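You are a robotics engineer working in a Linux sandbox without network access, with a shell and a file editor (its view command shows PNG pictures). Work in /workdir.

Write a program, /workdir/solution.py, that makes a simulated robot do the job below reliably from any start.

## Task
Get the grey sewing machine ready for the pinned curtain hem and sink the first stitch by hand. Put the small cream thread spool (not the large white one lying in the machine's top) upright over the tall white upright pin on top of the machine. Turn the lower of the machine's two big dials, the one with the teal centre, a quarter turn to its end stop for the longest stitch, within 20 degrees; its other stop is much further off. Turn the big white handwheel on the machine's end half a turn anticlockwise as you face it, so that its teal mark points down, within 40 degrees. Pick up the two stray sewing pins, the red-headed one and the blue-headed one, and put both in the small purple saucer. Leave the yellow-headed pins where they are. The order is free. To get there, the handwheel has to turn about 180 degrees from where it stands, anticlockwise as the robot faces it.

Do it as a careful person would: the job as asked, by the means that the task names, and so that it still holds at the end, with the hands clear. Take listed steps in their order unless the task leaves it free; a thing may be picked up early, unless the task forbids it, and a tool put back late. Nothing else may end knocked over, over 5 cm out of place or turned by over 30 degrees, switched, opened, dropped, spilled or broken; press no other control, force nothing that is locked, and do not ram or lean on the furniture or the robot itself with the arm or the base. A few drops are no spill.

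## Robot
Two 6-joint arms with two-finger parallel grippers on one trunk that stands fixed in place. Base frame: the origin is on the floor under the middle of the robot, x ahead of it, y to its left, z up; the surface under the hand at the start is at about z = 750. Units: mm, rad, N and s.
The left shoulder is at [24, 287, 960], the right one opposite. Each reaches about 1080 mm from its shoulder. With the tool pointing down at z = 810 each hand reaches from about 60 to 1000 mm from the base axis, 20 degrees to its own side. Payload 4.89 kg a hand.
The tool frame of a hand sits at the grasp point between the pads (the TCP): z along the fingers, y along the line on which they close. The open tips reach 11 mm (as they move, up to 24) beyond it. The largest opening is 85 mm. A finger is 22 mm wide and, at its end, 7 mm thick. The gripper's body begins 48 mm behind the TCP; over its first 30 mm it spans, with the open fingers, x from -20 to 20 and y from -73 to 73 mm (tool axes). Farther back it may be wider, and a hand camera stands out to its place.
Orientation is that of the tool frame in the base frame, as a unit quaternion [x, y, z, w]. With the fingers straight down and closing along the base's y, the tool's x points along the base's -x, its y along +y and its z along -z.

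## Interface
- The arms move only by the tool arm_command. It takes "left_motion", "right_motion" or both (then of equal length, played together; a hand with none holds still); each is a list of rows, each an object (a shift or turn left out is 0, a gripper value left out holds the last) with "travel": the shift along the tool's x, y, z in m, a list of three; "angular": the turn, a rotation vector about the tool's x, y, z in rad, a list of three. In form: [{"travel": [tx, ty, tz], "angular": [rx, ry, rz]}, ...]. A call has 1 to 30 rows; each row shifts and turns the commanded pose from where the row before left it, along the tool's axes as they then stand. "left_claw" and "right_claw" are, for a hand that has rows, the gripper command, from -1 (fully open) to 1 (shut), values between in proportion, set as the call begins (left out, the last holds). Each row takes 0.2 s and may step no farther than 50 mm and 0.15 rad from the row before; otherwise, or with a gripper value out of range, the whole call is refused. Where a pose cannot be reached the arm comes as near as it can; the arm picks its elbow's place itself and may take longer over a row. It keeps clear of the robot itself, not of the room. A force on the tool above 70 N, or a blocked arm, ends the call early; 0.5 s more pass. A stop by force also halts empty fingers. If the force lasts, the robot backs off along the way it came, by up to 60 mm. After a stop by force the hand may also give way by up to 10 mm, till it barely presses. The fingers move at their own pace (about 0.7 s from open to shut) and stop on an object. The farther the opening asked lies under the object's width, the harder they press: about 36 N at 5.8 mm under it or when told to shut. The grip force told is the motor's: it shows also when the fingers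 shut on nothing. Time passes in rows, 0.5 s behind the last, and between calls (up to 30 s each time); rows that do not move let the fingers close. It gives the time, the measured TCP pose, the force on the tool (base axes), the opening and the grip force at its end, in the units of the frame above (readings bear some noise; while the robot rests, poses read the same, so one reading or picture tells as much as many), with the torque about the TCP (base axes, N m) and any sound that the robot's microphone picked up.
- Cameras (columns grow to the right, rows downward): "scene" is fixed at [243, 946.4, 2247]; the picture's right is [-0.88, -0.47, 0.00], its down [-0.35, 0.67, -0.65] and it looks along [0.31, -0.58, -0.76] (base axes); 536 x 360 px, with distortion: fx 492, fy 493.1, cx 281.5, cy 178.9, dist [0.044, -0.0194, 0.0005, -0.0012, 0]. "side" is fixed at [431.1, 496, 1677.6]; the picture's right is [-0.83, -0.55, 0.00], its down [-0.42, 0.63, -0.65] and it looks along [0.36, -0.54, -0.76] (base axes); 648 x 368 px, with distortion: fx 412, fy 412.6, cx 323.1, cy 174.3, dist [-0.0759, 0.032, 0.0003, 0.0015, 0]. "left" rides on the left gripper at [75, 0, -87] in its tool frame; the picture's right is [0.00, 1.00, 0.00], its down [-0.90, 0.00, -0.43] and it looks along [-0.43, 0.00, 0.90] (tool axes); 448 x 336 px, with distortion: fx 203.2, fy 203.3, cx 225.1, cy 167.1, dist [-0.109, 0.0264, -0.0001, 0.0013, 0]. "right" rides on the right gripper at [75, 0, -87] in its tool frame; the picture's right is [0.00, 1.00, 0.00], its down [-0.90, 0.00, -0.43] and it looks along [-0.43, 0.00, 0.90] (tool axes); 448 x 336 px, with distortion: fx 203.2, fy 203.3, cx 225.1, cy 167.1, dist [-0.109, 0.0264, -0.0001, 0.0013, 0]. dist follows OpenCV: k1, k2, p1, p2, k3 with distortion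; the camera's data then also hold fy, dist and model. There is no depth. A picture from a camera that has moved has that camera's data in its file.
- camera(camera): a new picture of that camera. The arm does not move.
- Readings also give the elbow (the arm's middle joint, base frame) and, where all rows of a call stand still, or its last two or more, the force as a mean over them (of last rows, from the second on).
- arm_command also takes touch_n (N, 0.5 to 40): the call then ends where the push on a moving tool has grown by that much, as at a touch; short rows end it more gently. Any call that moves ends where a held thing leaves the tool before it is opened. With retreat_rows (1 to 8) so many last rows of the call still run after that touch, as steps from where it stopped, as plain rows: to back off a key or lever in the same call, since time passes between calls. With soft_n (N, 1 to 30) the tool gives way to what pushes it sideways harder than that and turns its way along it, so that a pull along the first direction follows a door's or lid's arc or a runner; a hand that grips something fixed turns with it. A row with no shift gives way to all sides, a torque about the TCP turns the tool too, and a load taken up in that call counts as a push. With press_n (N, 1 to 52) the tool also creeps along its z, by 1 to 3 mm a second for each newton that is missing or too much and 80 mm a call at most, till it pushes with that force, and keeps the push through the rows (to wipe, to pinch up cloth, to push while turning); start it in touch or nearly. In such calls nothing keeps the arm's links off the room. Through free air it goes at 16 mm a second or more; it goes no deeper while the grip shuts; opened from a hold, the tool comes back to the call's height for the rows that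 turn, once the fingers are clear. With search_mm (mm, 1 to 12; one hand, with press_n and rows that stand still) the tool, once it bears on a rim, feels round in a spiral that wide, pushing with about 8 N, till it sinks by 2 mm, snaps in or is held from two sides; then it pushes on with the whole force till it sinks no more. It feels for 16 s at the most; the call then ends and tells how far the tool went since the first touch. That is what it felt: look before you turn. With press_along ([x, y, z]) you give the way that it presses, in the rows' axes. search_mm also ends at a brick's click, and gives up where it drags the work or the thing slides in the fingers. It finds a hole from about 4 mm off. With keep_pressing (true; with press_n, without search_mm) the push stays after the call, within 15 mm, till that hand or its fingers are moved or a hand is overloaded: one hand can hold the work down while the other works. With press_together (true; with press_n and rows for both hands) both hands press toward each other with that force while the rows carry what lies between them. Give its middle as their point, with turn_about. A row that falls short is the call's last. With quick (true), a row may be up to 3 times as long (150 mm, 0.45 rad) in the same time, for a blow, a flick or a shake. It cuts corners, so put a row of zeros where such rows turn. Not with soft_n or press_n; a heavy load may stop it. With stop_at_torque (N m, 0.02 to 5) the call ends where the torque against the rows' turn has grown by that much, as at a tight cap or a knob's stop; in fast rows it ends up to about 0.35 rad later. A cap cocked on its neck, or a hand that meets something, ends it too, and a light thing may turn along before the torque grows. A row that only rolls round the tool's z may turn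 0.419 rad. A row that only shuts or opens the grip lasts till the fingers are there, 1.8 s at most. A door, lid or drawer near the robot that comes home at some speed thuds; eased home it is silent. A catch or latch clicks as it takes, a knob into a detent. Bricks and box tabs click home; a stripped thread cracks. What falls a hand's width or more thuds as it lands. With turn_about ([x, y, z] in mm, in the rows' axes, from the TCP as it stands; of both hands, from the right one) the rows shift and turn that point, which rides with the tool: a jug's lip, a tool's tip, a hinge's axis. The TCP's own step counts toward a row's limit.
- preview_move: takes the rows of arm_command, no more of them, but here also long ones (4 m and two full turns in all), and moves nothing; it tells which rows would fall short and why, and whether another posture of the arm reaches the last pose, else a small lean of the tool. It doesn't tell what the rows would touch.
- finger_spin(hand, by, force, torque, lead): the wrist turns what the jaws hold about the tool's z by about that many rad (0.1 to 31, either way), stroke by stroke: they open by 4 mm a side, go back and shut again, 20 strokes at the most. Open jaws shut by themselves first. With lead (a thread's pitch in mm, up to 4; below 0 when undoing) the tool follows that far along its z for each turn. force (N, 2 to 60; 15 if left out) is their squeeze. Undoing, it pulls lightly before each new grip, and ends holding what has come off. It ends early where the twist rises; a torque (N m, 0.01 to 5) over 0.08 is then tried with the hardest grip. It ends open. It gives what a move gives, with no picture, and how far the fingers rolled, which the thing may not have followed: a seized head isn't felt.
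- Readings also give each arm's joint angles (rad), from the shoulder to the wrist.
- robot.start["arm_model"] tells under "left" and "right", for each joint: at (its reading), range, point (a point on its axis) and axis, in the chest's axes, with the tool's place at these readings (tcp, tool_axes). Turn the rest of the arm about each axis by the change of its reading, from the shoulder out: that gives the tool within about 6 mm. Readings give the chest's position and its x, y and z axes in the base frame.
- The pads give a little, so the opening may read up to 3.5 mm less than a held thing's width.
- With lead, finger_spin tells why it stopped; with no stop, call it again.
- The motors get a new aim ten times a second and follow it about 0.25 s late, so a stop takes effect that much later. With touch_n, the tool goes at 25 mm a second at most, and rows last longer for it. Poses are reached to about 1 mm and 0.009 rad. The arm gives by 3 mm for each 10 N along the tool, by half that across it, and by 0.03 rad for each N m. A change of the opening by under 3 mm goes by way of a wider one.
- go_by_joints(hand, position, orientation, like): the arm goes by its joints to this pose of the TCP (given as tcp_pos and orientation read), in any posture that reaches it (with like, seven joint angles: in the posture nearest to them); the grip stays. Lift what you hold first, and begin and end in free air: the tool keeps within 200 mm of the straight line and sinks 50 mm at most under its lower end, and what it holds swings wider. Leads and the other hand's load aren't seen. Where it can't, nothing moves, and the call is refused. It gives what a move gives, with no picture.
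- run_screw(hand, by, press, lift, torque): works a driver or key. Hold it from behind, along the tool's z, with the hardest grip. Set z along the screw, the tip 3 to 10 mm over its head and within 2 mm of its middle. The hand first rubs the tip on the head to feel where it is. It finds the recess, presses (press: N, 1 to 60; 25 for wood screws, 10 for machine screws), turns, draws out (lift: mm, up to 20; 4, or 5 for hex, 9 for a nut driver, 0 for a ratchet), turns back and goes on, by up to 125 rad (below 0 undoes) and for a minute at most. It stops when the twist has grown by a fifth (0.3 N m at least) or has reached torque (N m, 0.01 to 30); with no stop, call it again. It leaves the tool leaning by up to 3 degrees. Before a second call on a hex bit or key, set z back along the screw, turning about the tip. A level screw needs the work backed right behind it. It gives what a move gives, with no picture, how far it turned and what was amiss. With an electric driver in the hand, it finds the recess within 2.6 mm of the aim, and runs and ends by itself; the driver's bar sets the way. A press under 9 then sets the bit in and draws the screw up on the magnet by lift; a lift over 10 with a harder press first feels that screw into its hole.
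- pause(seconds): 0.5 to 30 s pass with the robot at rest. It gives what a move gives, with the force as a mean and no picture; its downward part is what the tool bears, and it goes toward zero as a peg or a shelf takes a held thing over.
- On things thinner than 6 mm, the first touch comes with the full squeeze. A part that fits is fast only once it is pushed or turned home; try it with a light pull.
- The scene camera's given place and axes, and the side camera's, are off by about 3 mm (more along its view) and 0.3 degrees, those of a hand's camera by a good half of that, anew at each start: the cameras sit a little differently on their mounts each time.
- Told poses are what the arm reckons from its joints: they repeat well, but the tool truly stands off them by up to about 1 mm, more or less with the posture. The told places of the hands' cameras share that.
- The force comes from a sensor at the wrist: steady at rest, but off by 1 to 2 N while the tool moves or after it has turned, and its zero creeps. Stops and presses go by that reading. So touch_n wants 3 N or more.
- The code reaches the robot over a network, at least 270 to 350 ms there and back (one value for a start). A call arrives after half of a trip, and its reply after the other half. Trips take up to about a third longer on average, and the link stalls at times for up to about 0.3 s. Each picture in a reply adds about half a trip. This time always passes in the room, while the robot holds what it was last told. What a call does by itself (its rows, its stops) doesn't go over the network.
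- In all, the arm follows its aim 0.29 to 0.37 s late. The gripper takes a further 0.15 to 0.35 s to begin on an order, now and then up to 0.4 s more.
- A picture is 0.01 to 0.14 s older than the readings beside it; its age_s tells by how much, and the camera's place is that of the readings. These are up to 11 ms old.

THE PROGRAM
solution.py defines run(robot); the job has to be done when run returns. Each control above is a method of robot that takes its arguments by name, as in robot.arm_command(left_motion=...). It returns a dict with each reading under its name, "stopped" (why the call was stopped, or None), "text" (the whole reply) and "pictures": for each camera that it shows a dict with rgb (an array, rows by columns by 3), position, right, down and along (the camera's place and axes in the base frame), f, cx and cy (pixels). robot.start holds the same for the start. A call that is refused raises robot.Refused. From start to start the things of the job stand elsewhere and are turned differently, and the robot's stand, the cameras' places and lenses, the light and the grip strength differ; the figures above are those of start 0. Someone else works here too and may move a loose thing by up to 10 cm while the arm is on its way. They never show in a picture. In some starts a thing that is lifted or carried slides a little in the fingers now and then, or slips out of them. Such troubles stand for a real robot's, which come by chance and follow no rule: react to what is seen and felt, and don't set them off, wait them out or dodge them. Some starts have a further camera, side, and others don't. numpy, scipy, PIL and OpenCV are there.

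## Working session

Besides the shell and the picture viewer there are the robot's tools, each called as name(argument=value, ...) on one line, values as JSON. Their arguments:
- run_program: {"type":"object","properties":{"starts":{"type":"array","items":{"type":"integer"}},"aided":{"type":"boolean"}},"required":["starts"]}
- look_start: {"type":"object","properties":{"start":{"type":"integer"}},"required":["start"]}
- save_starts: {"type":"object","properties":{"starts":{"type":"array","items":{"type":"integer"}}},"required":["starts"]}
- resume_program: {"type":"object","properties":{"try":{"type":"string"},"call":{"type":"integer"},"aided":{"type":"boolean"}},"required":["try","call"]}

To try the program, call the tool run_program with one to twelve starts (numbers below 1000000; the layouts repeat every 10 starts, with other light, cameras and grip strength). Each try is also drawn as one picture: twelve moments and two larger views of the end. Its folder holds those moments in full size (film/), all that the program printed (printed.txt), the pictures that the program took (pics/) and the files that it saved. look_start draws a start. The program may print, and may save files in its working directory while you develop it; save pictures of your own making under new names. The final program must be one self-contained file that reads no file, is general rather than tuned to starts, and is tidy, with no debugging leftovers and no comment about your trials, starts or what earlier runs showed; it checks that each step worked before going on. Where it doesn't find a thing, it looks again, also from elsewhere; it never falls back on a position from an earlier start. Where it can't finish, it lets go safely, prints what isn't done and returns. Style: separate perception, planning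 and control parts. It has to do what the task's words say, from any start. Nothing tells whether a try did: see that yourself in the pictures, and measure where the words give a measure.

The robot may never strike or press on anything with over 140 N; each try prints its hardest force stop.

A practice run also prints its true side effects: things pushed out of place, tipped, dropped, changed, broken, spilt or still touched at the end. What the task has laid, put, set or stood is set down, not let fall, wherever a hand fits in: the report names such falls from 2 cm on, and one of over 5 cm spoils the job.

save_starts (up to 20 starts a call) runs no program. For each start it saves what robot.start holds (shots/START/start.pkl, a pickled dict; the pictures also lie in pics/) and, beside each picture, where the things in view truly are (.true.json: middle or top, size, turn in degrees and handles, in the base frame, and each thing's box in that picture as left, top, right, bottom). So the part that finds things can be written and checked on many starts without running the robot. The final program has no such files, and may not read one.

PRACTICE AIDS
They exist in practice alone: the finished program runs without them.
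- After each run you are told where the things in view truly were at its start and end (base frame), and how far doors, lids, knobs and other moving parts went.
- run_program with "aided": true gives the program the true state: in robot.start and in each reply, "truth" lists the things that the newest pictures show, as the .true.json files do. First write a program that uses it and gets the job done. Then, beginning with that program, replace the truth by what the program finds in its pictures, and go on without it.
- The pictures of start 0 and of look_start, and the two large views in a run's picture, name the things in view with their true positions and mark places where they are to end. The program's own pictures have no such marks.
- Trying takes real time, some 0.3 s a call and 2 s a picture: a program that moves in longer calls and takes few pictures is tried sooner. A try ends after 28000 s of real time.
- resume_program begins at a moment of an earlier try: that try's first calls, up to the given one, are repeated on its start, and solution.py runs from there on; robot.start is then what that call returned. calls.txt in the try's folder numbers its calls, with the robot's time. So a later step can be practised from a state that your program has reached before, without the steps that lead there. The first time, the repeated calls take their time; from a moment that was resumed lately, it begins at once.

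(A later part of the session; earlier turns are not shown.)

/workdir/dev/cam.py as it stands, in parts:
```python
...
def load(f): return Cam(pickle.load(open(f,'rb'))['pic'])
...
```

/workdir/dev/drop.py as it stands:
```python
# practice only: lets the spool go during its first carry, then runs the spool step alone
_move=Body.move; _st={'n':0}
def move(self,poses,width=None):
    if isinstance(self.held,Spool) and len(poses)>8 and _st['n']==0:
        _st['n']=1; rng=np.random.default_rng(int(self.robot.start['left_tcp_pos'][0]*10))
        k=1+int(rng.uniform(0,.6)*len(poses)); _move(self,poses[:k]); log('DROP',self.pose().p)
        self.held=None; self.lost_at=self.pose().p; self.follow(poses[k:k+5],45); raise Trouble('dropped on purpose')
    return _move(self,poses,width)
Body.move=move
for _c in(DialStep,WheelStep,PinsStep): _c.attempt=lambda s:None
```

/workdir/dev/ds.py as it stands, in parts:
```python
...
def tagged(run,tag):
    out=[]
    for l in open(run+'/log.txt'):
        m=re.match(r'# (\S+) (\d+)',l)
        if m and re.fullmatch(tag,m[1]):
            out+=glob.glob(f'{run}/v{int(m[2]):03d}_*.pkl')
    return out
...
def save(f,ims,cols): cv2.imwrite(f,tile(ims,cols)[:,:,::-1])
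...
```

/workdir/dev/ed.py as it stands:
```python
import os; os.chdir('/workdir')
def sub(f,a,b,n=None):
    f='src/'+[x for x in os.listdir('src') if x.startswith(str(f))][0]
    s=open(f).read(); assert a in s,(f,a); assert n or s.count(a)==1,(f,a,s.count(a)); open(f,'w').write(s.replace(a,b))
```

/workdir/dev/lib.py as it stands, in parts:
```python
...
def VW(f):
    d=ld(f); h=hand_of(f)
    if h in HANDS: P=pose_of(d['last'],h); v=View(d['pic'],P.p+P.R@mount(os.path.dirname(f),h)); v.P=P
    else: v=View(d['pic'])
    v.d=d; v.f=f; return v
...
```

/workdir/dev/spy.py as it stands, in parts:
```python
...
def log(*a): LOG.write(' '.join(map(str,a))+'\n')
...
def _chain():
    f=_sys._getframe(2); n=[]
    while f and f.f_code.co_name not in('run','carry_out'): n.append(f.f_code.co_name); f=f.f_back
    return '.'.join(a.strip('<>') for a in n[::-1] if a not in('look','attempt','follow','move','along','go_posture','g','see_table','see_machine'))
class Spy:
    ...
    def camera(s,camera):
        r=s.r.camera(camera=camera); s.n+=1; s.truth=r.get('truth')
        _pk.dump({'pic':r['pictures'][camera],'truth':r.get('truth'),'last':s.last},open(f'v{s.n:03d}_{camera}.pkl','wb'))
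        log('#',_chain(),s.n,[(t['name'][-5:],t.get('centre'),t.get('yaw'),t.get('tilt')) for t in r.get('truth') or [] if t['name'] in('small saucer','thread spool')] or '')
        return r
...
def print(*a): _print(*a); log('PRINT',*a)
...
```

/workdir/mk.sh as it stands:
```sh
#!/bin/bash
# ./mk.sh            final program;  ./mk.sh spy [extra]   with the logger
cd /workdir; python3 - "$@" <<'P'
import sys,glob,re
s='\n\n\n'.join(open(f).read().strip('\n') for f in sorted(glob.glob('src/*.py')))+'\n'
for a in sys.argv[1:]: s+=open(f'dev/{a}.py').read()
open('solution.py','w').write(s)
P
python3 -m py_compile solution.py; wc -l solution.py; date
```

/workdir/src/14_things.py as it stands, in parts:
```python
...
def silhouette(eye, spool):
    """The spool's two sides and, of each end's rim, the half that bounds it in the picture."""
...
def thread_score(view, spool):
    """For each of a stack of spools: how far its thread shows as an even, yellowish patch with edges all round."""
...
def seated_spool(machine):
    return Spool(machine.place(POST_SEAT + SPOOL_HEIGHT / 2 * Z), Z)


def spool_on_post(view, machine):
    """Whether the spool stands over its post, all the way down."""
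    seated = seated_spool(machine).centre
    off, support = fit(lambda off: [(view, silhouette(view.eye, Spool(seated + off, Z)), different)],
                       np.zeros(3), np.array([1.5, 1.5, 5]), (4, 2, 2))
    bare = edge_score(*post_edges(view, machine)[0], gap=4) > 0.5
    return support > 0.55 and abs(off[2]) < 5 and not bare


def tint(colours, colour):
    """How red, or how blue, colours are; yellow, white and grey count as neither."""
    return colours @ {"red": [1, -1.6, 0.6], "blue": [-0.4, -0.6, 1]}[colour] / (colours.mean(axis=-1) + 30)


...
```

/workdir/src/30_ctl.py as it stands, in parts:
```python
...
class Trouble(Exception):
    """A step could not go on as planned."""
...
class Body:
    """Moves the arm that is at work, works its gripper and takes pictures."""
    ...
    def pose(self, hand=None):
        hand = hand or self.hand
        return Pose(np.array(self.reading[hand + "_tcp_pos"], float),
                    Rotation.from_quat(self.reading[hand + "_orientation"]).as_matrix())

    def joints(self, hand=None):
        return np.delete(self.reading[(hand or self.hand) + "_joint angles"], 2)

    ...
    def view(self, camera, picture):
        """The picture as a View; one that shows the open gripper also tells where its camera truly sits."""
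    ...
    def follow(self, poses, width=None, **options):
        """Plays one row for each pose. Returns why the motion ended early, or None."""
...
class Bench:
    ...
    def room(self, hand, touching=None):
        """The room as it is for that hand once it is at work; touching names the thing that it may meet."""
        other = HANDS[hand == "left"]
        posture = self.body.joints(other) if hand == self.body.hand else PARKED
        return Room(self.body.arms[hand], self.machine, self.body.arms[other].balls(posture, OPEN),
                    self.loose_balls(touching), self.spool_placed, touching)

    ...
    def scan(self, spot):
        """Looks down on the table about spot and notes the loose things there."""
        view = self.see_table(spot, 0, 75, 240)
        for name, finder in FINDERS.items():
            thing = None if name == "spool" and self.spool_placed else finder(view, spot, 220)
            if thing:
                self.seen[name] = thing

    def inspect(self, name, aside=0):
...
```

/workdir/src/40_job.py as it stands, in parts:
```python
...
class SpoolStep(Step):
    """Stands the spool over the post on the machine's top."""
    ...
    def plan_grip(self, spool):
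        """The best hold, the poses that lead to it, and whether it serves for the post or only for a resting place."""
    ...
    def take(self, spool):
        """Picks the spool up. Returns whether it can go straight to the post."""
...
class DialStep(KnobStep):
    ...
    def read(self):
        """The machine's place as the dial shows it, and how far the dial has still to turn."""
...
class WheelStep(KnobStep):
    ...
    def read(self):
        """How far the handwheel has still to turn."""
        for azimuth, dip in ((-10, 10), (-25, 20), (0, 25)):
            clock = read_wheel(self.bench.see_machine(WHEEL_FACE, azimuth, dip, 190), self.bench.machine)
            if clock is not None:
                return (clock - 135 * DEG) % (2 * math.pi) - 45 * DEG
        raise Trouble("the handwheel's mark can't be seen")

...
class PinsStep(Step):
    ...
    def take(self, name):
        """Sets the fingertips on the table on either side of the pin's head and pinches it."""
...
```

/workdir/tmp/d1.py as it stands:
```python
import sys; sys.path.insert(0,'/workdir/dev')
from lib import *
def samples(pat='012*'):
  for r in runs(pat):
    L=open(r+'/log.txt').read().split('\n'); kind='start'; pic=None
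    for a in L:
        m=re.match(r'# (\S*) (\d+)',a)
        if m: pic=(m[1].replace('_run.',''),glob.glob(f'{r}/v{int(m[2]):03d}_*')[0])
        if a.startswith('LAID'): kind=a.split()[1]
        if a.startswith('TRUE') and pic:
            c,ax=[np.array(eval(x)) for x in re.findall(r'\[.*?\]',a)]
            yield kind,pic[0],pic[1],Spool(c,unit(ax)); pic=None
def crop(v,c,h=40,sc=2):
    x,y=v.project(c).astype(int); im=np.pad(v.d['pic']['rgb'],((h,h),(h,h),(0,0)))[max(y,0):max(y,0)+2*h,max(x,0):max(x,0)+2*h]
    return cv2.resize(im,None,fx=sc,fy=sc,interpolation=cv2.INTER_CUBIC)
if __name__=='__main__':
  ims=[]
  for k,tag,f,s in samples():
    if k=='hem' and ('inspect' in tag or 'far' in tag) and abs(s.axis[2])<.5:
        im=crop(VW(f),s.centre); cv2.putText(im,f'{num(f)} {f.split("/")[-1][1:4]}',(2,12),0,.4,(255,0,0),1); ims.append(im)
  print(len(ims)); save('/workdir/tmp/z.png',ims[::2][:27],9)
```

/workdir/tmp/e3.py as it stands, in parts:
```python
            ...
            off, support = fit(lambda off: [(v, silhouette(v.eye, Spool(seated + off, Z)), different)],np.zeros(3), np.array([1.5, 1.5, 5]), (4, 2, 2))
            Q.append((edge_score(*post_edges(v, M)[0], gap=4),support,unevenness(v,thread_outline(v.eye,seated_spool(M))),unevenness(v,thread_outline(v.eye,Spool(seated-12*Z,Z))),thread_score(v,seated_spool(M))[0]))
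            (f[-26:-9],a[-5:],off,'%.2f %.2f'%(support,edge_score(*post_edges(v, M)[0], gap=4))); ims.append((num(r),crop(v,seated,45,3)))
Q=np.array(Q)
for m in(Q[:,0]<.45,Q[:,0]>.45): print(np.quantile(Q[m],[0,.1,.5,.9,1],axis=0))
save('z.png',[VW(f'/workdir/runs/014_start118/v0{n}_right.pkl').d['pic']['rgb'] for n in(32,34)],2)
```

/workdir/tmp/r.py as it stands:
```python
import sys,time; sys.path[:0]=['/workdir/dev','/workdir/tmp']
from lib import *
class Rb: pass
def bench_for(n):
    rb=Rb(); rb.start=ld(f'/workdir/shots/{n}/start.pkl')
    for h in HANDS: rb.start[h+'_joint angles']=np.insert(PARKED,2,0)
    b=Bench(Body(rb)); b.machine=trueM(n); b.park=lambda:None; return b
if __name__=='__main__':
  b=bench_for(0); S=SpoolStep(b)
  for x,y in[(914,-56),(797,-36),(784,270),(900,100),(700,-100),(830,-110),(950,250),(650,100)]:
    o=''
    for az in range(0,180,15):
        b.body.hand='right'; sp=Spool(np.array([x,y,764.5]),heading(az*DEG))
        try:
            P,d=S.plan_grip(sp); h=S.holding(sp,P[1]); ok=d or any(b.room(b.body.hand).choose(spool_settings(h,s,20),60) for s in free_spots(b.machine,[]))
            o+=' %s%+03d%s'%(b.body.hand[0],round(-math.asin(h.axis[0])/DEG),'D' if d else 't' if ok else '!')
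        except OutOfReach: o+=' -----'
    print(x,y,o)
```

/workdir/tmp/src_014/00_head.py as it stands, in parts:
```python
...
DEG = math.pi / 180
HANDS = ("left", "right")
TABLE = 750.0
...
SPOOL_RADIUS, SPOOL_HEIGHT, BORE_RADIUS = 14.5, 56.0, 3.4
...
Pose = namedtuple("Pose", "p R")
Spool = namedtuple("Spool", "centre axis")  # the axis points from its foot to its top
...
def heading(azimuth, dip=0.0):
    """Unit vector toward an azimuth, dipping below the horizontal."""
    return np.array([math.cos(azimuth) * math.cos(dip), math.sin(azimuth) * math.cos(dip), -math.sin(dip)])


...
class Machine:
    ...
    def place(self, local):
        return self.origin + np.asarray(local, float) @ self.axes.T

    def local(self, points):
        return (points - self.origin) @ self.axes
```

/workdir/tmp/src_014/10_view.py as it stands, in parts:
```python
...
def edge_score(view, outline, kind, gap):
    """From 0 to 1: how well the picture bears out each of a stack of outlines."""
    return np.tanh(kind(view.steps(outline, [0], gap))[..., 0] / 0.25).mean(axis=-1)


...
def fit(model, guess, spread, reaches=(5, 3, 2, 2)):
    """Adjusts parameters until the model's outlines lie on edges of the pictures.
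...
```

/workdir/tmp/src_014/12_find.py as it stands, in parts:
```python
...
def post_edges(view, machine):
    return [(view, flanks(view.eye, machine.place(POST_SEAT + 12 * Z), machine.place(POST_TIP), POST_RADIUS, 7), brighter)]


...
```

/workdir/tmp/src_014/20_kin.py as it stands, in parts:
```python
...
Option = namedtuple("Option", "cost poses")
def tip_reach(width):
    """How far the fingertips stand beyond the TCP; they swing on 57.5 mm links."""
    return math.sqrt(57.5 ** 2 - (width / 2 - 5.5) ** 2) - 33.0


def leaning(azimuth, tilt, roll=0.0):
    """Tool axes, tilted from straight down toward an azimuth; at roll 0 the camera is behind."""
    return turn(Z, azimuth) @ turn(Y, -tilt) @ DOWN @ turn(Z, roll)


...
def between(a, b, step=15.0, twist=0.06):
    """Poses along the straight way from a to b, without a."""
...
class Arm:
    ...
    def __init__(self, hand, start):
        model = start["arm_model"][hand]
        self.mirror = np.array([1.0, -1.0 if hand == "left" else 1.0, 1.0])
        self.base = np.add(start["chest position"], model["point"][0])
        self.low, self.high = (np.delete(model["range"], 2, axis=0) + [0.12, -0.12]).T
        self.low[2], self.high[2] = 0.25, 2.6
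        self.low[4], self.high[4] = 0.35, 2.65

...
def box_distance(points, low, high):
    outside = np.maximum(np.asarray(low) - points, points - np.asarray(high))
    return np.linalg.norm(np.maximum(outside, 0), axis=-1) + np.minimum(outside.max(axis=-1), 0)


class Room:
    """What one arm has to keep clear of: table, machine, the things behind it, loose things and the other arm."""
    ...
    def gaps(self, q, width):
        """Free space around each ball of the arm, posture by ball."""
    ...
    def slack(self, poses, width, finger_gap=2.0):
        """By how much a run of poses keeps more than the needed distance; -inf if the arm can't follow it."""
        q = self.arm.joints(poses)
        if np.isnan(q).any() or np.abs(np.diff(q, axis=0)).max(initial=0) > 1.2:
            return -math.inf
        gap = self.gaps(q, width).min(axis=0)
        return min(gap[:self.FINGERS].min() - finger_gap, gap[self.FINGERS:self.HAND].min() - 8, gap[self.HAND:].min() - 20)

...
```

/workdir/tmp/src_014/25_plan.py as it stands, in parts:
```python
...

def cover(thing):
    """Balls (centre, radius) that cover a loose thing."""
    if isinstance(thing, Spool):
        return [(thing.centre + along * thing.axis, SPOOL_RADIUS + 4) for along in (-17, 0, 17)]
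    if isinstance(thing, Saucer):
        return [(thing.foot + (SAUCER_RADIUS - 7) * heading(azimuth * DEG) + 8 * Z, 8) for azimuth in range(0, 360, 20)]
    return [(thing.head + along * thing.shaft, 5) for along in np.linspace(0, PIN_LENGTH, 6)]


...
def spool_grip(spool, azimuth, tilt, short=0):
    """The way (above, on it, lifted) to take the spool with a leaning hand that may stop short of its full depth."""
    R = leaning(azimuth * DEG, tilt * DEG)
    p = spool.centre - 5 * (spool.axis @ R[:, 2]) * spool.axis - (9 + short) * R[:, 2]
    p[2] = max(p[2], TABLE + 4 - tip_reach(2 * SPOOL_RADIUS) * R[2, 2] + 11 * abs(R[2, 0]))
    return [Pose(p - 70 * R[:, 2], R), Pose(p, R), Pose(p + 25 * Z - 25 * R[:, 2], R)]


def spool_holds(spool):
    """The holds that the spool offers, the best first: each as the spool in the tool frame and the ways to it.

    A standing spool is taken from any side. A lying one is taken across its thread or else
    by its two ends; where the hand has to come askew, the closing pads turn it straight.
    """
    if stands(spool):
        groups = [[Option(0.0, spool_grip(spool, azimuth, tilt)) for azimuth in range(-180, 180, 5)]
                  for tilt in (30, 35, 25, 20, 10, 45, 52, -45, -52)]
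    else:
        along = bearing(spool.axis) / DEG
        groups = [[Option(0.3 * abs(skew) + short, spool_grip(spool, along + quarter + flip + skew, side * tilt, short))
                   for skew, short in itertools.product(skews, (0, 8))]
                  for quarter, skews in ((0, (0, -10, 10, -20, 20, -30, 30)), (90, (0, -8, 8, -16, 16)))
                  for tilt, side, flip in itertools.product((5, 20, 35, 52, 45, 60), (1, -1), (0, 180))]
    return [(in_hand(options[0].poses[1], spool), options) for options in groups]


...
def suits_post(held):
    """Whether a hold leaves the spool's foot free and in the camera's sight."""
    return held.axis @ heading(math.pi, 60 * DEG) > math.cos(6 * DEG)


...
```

View /workdir/tmp/z.png

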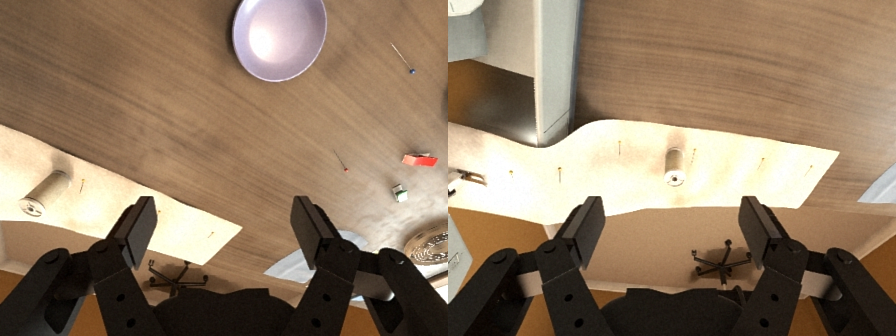

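```bash
cd /workdir; python3 - <<'E'
import sys; sys.path.insert(0,'dev')
from ed import *
s=open('src/14_things.py').read()
a=s.index('def spool_on_post'); b=s.index('def tint(')
open('src/14_things.py','w').write(s[:a]+'''def spool_on_post(view, machine):
    """Whether the spool stands over its post, all the way down."""
    seated = seated_spool(machine)
    off, _ = fit(lambda off: [(view, silhouette(view.eye, Spool(seated.centre + off, Z)), creamier)],
                 np.zeros(3), np.array([1.5, 1.5, 5]), (6, 3, 2))
    bare = edge_score(*post_edges(view, machine)[0], gap=4) > 0.5
    return thread_score(view, seated)[0] > 0.4 and abs(off[2]) < 5 and not bare


'''+s[b:])
E
cd tmp; sed -i 's/Q.append((edge_score/Q.append((1-spool_on_post(v,M),spool_on_post(v,Machine(x,y,w,z-9)),spool_on_post(v,Machine(x,y,w,z-15)),edge_score/; s/for m in(Q\[:,0\]<.45,Q\[:,0\]>.45): print(/for m in(Q[:,3]<.45,Q[:,3]>.45): print(Q[m].mean(0)[:3],/' e3.py; OMP_NUM_THREADS=1 python3 e3.py | grep '\] \[\['; cat > r5.py <<'E'
from r import *
np.set_printoptions(precision=2,suppress=True,linewidth=150)
b=bench_for(8); sp=Spool(np.array([1014,-96,778.]),Z)
print(b.body.arms['left'].base,b.body.arms['right'].base,b.body.arms['left'].low,b.body.arms['left'].high, b.body.robot.start['arm_model']['left']['range'])
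for h in HANDS:
  R=b.room(h,'spool')
  for tilt in(30,38,45,52,60):
    best=None
    for az in range(-90,91,5):
        P=spool_grip(sp,az,tilt); q=R.arm.joints(P)
        if not np.isnan(q).any():
            g=R.gaps(q,70).min(0); s=R.slack(P,70)
            if best is None or s>best[0]: best=(round(s),az,g[:14].min().round(),g[14:24].min().round(),g[24:].min().round(),24+g[24:].argmin(),q[1])
    print(h,tilt,best)
S=SpoolStep(b)
try: print(S.plan_grip(sp))
except Trouble as e: print(e)
E
OMP_NUM_THREADS=1 python3 r5.py; python3 -c "
import pickle
for n in(8,18,28): s=pickle.load(open(f'/workdir/shots/{n}/start.pkl','rb')); print(s['chest position'])
print(pickle.load(open('/workdir/runs/014_start118/v034_right.pkl','rb'))['last']['chest position'])"
```

```text
[0.   0.58 0.45] [[0.   0.   0.   0.07 0.33 0.08 0.09 0.67]
[1. 0. 0.] [[ 1.    0.    0.    0.67  0.44  0.51  0.64 -0.05]
[ 59.9 420.1 960.2] [  59.9 -419.9  960.2] [-2.85 -1.54  0.25 -1.03  0.35 -2.93] [2.85 1.83 2.6  4.64 2.65 2.93] [[-2.96706, 2.96706], [-1.65806, 1.95477], [0.0, 0.0], [0.03491, 2.86234], [-1.15192, 4.76475], [-2.96706, 2.96706], [-3.05433, 3.05433]]
left 30 None
left 38 None
left 45 None
left 52 None
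left 60 None
right 30 (-72, -10, np.float64(-2.0), np.float64(40.0), np.float64(-52.0), np.int64(28), array([0.24, 1.39, 0.4 , 2.27, 1.78, 0.37]))
right 38 (-51, -25, np.float64(10.0), np.float64(25.0), np.float64(-31.0), np.int64(28), array([0.3 , 1.45, 0.32, 2.3 , 2.  , 0.62]))
right 45 (-33, -30, np.float64(16.0), np.float64(8.0), np.float64(-13.0), np.int64(28), array([0.33, 1.51, 0.28, 2.37, 2.13, 0.68]))
right 52 (-23, -30, np.float64(17.0), np.float64(-9.0), np.float64(-3.0), np.int64(28), array([0.34, 1.53, 0.31, 2.53, 2.22, 0.63]))
right 60 (-39, -25, np.float64(14.0), np.float64(-28.0), np.float64(-19.0), np.int64(28), array([0.35, 1.55, 0.4 , 2.83, 2.23, 0.46]))
the spool is out of reach
[-0.1, 0.1, 960.2]
[0.0, 0.2, 960.1]
[-0.0, -0.0, 960.1]
[-0.0, 0.2, 959.9]
```

```bash
cd /workdir/tmp; cat > r6.py <<'E'
from r import *
import lib
from multiprocessing import Pool
def sg(spool, azimuth, tilt, short=0):
    R = leaning(azimuth * DEG, tilt * DEG)
    p = spool.centre - (5+K*short) * (spool.axis @ R[:, 2]) * spool.axis - (9 + short) * R[:, 2]
    p[2] = max(p[2], TABLE + 4 - tip_reach(2 * SPOOL_RADIUS) * R[2, 2] + 11 * abs(R[2, 0]))
    return [Pose(p - 70 * R[:, 2], R), Pose(p, R), Pose(p + 25 * Z - 25 * R[:, 2], R)]
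lib.spool_grip=sg
def job(k):
    global K; K,el,sh,mg=k; b=bench_for(int(sys.argv[1])); out=[]
    for a in b.body.arms.values(): a.low[2]=el
    def ok(r,P):
        q=r.arm.joints(P).reshape(-1,3,6); q=q[~np.isnan(q).any((1,2))]
        if not len(q): return False
        g=r.gaps(q.reshape(-1,6),70).reshape(len(q),3,-1).min(1)
        return ((g[:,:14].min(1)>2)&(g[:,14:24].min(1)>8)&(g[:,24:].min(1)>mg)).any()
    rooms=[b.room(h,'spool') for h in HANDS]
    for v in range(180,361,30):
        l=''
        for u in range(170,311,15):
            c=b.machine.place([u,v,28]); P=[p for az in range(-60,61,5) for t in(30,38,45,52,58) for s in sh for p in sg(Spool(c,Z),az,t,s)]
            l+='.LRB'[ok(rooms[0],P)+2*ok(rooms[1],P)]
        l+=' '
        for u in range(170,311,15):
            c=b.machine.place([u,v,14.5])
            l+=str(sum(any(ok(r,P) for r in rooms) for a in range(0,180,30) for P in [[p for _,o in spool_holds(Spool(c,heading(a*DEG))) for x in o for p in x.poses]]))
        out.append(l)
    return out
with Pool(2) as p:
    R=p.map(job,[(0,.25,[0],20),(2,.155,[0,8,14],20),(2,.155,[0,8,14],8)])
for l in zip(*R): print(' | '.join(l))
E
for n in 8 0 1; do OMP_NUM_THREADS=1 python3 r6.py $n; echo; done
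```

```text
LL........ 6540000000 | BBL....... 6631000000 | BBB....... 6631000000
LL........ 6642000000 | BBBL...... 6653200000 | BBBB...... 6653200000
BBL....... 6664000000 | BBBBL..... 6664210000 | BBBBB..... 6664210000
BBLL...... 6665400000 | BBBBLL.... 6666520000 | BBBBBL.... 6666520000
BBBLL..... 6666400000 | BBBBBL.... 6666531000 | BBBBBB.... 6666631000
BBBLL..... 6666630000 | BBBBBLL... 6666652000 | BBBBBLL... 6666652000
BBLLLL.... 6666651000 | BBBBLLL... 6666653100 | BBBBBLL... 6666653100

L......... 4200000000 | LL........ 5420000000 | LL........ 5420000000
L......... 6400000000 | LLL....... 6520000000 | LLL....... 6520000000
LL........ 6530000000 | LLLL...... 6652000000 | LLLL...... 6652000000
LL........ 6640000000 | LLLL...... 6652000000 | BLLL...... 6652000000
LLL....... 6651000000 | LLLLL..... 6655200000 | BLLLL..... 6655200000
LLL....... 6654000000 | LLLLL..... 6665300000 | LLLLL..... 6665300000
LLLL...... 6665200000 | LLLLL..... 6665410000 | LLLLL..... 6665410000

LL........ 6660000000 | BBB....... 6654000000 | BBB....... 6654000000
BBBRRR.... 6655543300 | BBBBBRRRR. 6665543320 | BBBBBRRRRR 6665554431
BBBBBRRR.. 6666444320 | BBBBBBRRR. 6666544441 | BBBBBBRRRR 6666544441
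BBBBBRRR.. 6666655440 | BBBBBBBRRR 6666664332 | BBBBBBBRRR 6666665444
BBBBBBRR.. 6666665420 | BBBBBBBBRR 6666665432 | BBBBBBBBRR 6666666544
BBBBBBBR.. 6666666530 | BBBBBBBBBR 6666666653 | BBBBBBBBBR 6666666654
BBBBBBBR.. 6666666600 | BBBBBBBBBR 6666666641 | BBBBBBBBBR 6666666652
```

```bash
cd /workdir; python3 - <<'E'
import sys; sys.path.insert(0,'dev')
from ed import *
sub(25,'''    """The way (above, on it, lifted) to take the spool with a leaning hand that may stop short of its full depth."""
    R = leaning(azimuth * DEG, tilt * DEG)
    p = spool.centre - 5 * (spool.axis''','''    """The way (above, on it, lifted) to take the spool with a leaning hand; one that stops short takes it by its near part."""
    R = leaning(azimuth * DEG, tilt * DEG)
    p = spool.centre - (5 + 1.5 * short) * (spool.axis''')
sub(25,'''        groups = [[Option(0.0, spool_grip(spool, azimuth, tilt)) for azimuth in range(-180, 180, 5)]
                  for tilt in (30, 35, 25, 20, 10, 45, 52, -45, -52)]''','''        groups = [[Option(0.0, spool_grip(spool, azimuth, tilt, short)) for azimuth in range(-180, 180, 5)]
                  for short, tilt in itertools.product((0, 10), (30, 35, 25, 20, 10, 45, 52, -45, -52))]''')
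sub(25,"itertools.product(skews, (0, 8))","itertools.product(skews, (0, 5, 10))")
sub(25,"math.cos(6 * DEG)","math.cos(6 * DEG) and held.centre[2] < 20")
sub(20,"self.low[2], self.high[2] = 0.25, 2.6","self.low[2], self.high[2] = 0.13, 2.6")
E
cd tmp; cat > r5.py <<'E'
from r import *
np.set_printoptions(precision=2,suppress=True,linewidth=150)
b=bench_for(8); S=SpoolStep(b)
for x in(1005,1010,1014,1018,1022):
  try: h,P,d=S.plan_grip(Spool(np.array([x,-96,778.]),Z)); print(x,b.body.hand,h,d,b.body.arms[b.body.hand].joints(P)[:,2])
  except Trouble as e: print(x,e)
for t in(5,20,35,45,52,60):
  for short in(0,5,10):
    sp=Spool(np.array([0,0,764.5]),X); P=spool_grip(sp,0,t,short)[1]; a=np.linspace(-28,28,57); L=(sp.centre+a[:,None]*X-P.p)@P.R
    ins=(np.abs(L[:,0])<11)&(L[:,2]<tip_reach(29)); Q=spool_grip(sp,90,t,short)[1]
    print(t,short,a[ins][[0,-1]],'depth',(tip_reach(29)-L[ins,2].min()).round(),'ends',((sp.centre-Q.p)@Q.R).round(),round(tip_reach(56)),end=' | ')
  print()
E
OMP_NUM_THREADS=1 python3 r5.py; sed -n 14,20p ../runs/014_start118/calls.txt | cut -c1-150
```

```text
1005 left Spool(centre=array([-2.43,  0.  , 10.9 ]), axis=array([ 0.79,  0.  , -0.62])) False [0.77 0.13 0.5 ]
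1010 left Spool(centre=array([-9.7 ,  0.  , 26.58]), axis=array([ 0.79,  0.  , -0.62])) False [0.77 0.19 0.5 ]
1014 left Spool(centre=array([-9.7 ,  0.  , 26.58]), axis=array([ 0.79,  0.  , -0.62])) False [0.78 0.18 0.5 ]
1018 the spool is out of reach
1022 the spool is out of reach
5 0 [-11.  11.] depth 11.0 ends [ 0. -0. 14.] 20 | 5 5 [-12.   9.] depth 11.0 ends [ 0. -0. 14.] 20 | 5 10 [-12.   9.] depth 6.0 ends [ 0. -0. 19.] 20 | 
20 0 [-10.  12.] depth 11.0 ends [ 2. -0. 16.] 20 | 20 5 [-15.   8.] depth 11.0 ends [ 1. -0. 16.] 20 | 20 10 [-18.   4.] depth 9.0 ends [-0. -0. 19.] 20 | 
35 0 [-10.  11.] depth 12.0 ends [ 5. -0. 15.] 20 | 35 5 [-17.   4.] depth 12.0 ends [ 2. -0. 17.] 20 | 35 10 [-24.  -4.] depth 12.0 ends [ 0. -0. 19.] 20 | 
45 0 [-11.   9.] depth 15.0 ends [ 5. -0. 14.] 20 | 45 5 [-20.   0.] depth 15.0 ends [ 3. -0. 17.] 20 | 45 10 [-28.  -9.] depth 14.0 ends [ 0. -0. 19.] 20 | 
52 0 [-12.   9.] depth 17.0 ends [ 6. -0. 13.] 20 | 52 5 [-22.  -1.] depth 17.0 ends [ 3. -0. 17.] 20 | 52 10 [-28. -11.] depth 14.0 ends [ 1. -0. 20.] 20 | 
60 0 [-15.   9.] depth 21.0 ends [ 6. -0. 12.] 20 | 60 5 [-26.  -2.] depth 21.0 ends [ 3. -0. 16.] 20 | 60 10 [-28. -13.] depth 13.0 ends [ 1. -0. 20.] 20 | 
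14 38.2 s arm_command
15 40.0 s arm_command
16 43.6 s arm_command
17 45.5 s arm_command
18 45.9 s camera
19 50.9 s arm_command
20 51.3 s camera
```

```bash
cd /workdir; python3 - <<'E'
import pickle
s=pickle.load(open('shots/8/start.pkl','rb'))
am={h:{k:s['arm_model'][h][k] for k in('point','range')} for h in('left','right')}
open('dev/resume.py','w').write(f'''
# practice only: fills in what a resumed start lacks
_run2=run
def run(robot):
    log('KEYS',list(robot.start),list(robot.start.get('pictures',{{}})))
    robot.start.setdefault('arm_model',{am!r})
    if 'scene' not in robot.start.get('pictures',{{}}): robot.start['pictures']=robot.camera(camera='scene')['pictures']
    _run2(robot)
''')
open('dev/only.py','w').write('''
for _c in(DialStep,WheelStep,PinsStep): _c.carry_out=lambda s:'skipped in practice'
''')
E
sed -i '$d' dev/drop.py; tail -1 dev/drop.py; ./mk.sh spy resume only
```

```text
Body.move=move
1632 solution.py
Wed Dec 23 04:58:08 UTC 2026
```

resume_program(try="014_start118", call=16, aided=true)

```text
start 118: the program ran to its end; ended at 220 s after 65 calls; force stops 0; side effects: none; picture: runs/015_start118/film.png
truly, at the start (base frame, mm): thread spool middle [831.0, -44.0, 778.0], turned -77.0 degrees; upright spool pin top [772.0, -332.0, 1038.0], turned 170.0 degrees; stitch length dial middle [823.0, -241.0, 883.0], turned to 150.0 degrees (shut 0.0, open 240.0); handwheel middle [728.0, -289.0, 976.0], turned to 0.0 degrees (shut 0.0, open 360.0); small saucer middle [745.0, 46.0, 757.0], turned -84.0 degrees; monitor middle [535.0, -480.0, 962.0], turned 90.0 degrees; winder spindle middle [778.0, -284.0, 1043.0], turned to -0.0 degrees (shut 0.0, open 360.0); monitor power button middle [365.0, -445.0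, 888.0], slid to -0.0 (shut 0.0, open 2.0); stitch width wheel middle [821.0, -286.0, 1022.0], turned to 50.0 degrees (shut 0.0, open 100.0); stitch dial middle [815.0, -240.0, 978.0], turned to 0.0 degrees (shut 0.0, open 180.0)
truly, at the end (base frame, mm): thread spool middle [772.0, -332.0, 1066.0], turned 49.0 degrees; upright spool pin top [772.0, -332.0, 1038.0], turned 170.0 degrees; stitch length dial middle [823.0, -241.0, 883.0], turned to 150.0 degrees (shut 0.0, open 240.0); handwheel middle [728.0, -289.0, 976.0], turned to -0.0 degrees (shut 0.0, open 360.0); small saucer middle [745.0, 46.0, 757.0], turned -84.0 degrees; monitor middle [535.0, -480.0, 962.0], turned 90.0 degrees
truly, parts that move: stitch length dial turns from 0 (shut) to 240 (open) degrees: 150 at the start, 150 to 150 on the way, 150 at the end; handwheel turns from 0 (shut) to 360 (open) degrees: 0 at the start, 0 to 0 on the way, -0 at the end; winder spindle turns from 0 (shut) to 360 (open) degrees: -0 at the start, -0 to -0 on the way, 0 at the end; monitor power button slides from 0 (shut) to 2 (open) mm: -0 at the start, -0 to -0 on the way, -0 at the end; stitch width wheel turns from 0 (shut) to 100 (open) degrees: 50 at the start, 50 to 50 on the way, 50 at the end; stitch dial turns from 0 (shut) to 180 (open) degrees: 0 at the start, 0 to 0 on the way, 0 at the end; needle position wheel turns from 0 (shut) to 100 (open) degrees: 50 at the start, 50 to 50 on the way, 50 at the end; thread tension wheel turns from 0 (shut) to 100 (open) degrees: 50 at the start, 50 to 50 on the way, 50 at the end
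Working on the spool on its pin: the spool is not seen where it was
Done: the spool on its pin
Not done: the stitch length dial at its stop, since skipped in practice
Not done: the handwheel's mark pointing down, since skipped in practice
Not done: both stray pins in the saucer, since skipped in practice
```

```bash
cd /workdir; grep -E "take|put_down|PRINT|  spool " runs/015_start118/log.txt | grep -v "spool  None" | cut -c1-190 | sed 's/T \[[^]]*\]//' | head -34; cd tmp; python3 - <<'E'
from d1 import *
save('z.png',[VW(f).d['pic']['rgb'] for f in tagged('/workdir/runs/015_start118','fetch.take.last_look')][:3] or [ld(glob.glob('/workdir/runs/015_start118/v%03d_*'%int(a.split()[2]))[0])['pic']['rgb'] for a in open('/workdir/runs/015_start118/log.txt') if a.startswith('#') and 'last_look' in a],3)
E
```

```text
     spool  [[1016.82, -97.01, 778.0], [0.0, 0.0, 1.0]]
     spool  [[1014.4, -96.44, 778.0], [0.0, 0.0, 1.0]]
19 97.8 fetch.take.plan_grip.use.park R 26 {'claw': -1.0} [310.4, -297.2, 1310.6] F [0.3, 0.4, -1.6]  w 85.0 0.1  
20 104.8 fetch.take.go L 30 {'claw': -0.65} [962.2, -38.9, 872.9] F [-6.5, 3.1, -1.2]  w 70.6 0.1  
21 106.0 fetch.take.go L 1 {'claw': -0.65} [961.5, -50.8, 845.4] F [-7.1, 3.3, -1.2]  w 70.6 0.1  
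# fetch.take.last_look 22 [('spool', [1014.0, -95.0, 780.0], -103.0, 1), ('aucer', [745.0, 46.0, 757.0], -84.0, 0)]
PRINT Working on the spool on its pin: the spool is not seen where it was
     spool  [[999.1, -292.67, 764.5], [-0.01, 1.0, 0.0]]
     spool  [[1016.98, -97.48, 778.0], [0.0, 0.0, 1.0]]
     spool  [[1014.52, -96.19, 778.0], [0.0, 0.0, 1.0]]
35 144.0 fetch.take.plan_grip.use.park R 26 {'claw': -1.0} [310.6, -297.7, 1310.6] F [-0.4, -0.3, -2.1]  w 85.0 0.1  
36 151.1 fetch.take.go L 30 {'claw': -0.65} [960.3, -42.9, 872.7] F [-5.7, 3.9, -1.4]  w 70.6 0.1  
37 152.4 fetch.take.go L 1 {'claw': -0.65} [960.6, -50.9, 845.0] F [-6.6, 3.6, -1.7]  w 70.6 0.0  
# fetch.take.last_look 38 [('spool', [1014.0, -95.0, 780.0], -103.0, 1), ('aucer', [745.0, 46.0, 757.0], -84.0, 0)]
39 158.1 fetch.take.feel L 15 {'touch_n': 6} [1002.9, -86.1, 802.0] F [0.0, -0.2, 0.0]  w 70.6 0.1  
40 160.2 fetch.take.grip L 1 {'claw': 1.0} [1003.2, -86.3, 802.2] F [0.2, -0.1, 0.3]  w 28.9 30.5  
41 162.0 fetch.take.line L 4  [986.9, -74.0, 842.3] F [0.3, -0.2, -0.6]  w 28.9 30.7  
42 167.4 fetch.put_down.go L 22  [653.3, 17.1, 837.7] F [4.5, -2.3, 0.0]  w 28.9 31.3  
43 168.8 fetch.put_down.line L 2  [634.9, 12.0, 821.7] F [4.6, -3.0, -0.2]  w 28.9 30.5  
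44 171.5 fetch.put_down.feel L 11 {'touch_n': 4} [635.0, 11.5, 801.6] F [-0.2, 0.3, 0.9]  w 28.9 30.7 STOP 9 (left hand): the force on the tool changed by as much as was
45 173.9 fetch.put_down.let_go.grip L 1 {'claw': -0.65} [634.9, 11.5, 801.5] F [0.0, 0.1, 0.1]  w 71.0 0.0  
46 175.7 fetch.put_down.let_go.line L 4  [682.5, 29.5, 841.6] F [-0.1, -0.1, 0.1]  w 71.0 0.1  
     spool  [[624.64, 7.91, 778.0], [0.0, 0.0, 1.0]]
51 190.8 fetch.take.go R 7 {'claw': -0.65} [588.5, -9.0, 850.5] F [0.8, -1.4, -0.4]  w 70.6 0.0  
# fetch.take.last_look 52 [('spool', [624.0, 8.0, 778.0], 139.0, 0), ('aucer', [745.0, 46.0, 757.0], -84.0, 0)]
     spool  [[623.45, 7.3, 778.0], [0.0, 0.0, 1.0]]
53 195.1 fetch.take.feel R 14 {'touch_n': 6} [620.6, 5.7, 789.8] F [-0.1, 0.7, 0.4]  w 70.6 0.0  
54 197.2 fetch.take.grip R 1 {'claw': 1.0} [620.7, 5.5, 789.9] F [0.0, 0.3, 0.3]  w 28.9 30.9  
55 199.0 fetch.take.line R 4  [607.6, 1.0, 836.1] F [0.4, -0.2, -1.1]  w 28.9 31.1  
PRINT Done: the spool on its pin
PRINT Not done: the stitch length dial at its stop, since skipped in practice
PRINT Not done: the handwheel's mark pointing down, since skipped in practice
PRINT Not done: both stray pins in the saucer, since skipped in practice
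```

View /workdir/tmp/z.png

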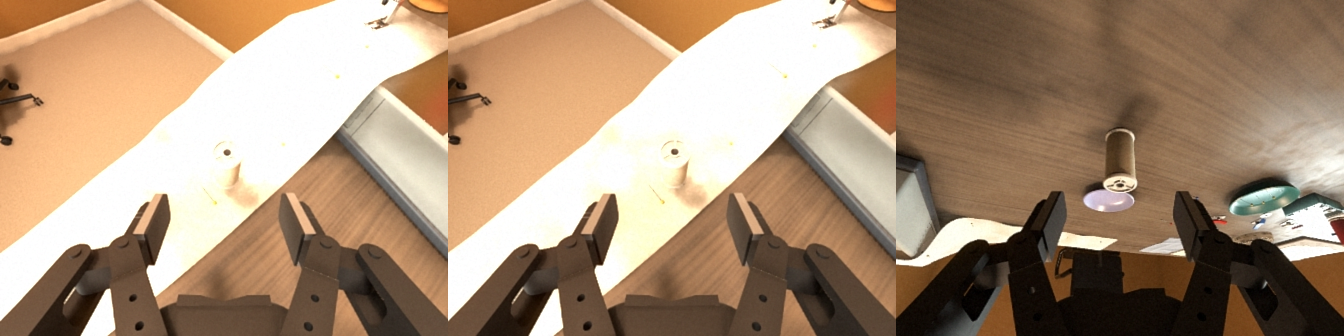

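```bash
cd /workdir; python3 - <<'E'
import sys; sys.path.insert(0,'dev')
from ed import *
sub(25,'''def cover(thing):''','''def hidden_by(machine, eye, place):
    """Whether the machine stands before a place, so that what seems to lie there is a part of the machine."""
    sight = machine.local(np.linspace(eye, place, 60))
    return any(box_distance(sight, *Room.MACHINE[part]).min() < -3 for part in ("bed", "body"))


def cover(thing):''')
sub(30,'''            if thing:
                self.seen[name] = thing
''','''            if thing and not hidden_by(self.machine, view.eye, thing[0]):
                self.seen[name] = thing
''')
open('dev/pindrop.py','w').write('''
# practice only: lets pins go on their way, and runs the pin step alone
_move=Body.move; _st={'n':0}
def move(self,poses,width=None):
    if isinstance(self.held,Pin) and 'lay_in_saucer.go' in _chain():
        _st['n']+=1; rng=np.random.default_rng(int(self.robot.start['left_tcp_pos'][0]*10)+_st['n'])
        if _st['n'] in(1,3):
            fine=[p for a,b in zip([self.pose()]+poses,poses) for p in between(a,b,8)]
            k=1+int(rng.uniform(.3,.99)*len(fine)); _move(self,fine[:k]); log('DROP',self.pose().p)
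            self.held=None; self.lost_at=self.pose().p; self.follow(fine[k-1:],12); raise Trouble('dropped on purpose')
    return _move(self,poses,width)
Body.move=move
for _c in(DialStep,WheelStep,SpoolStep): _c.carry_out=lambda s:'-'
_p2=print
def print(*a):
    if not a[0].endswith('-'): _p2(*a)
''')
E
./mk.sh spy pindrop
```

```text
1644 solution.py
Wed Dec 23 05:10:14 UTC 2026
```

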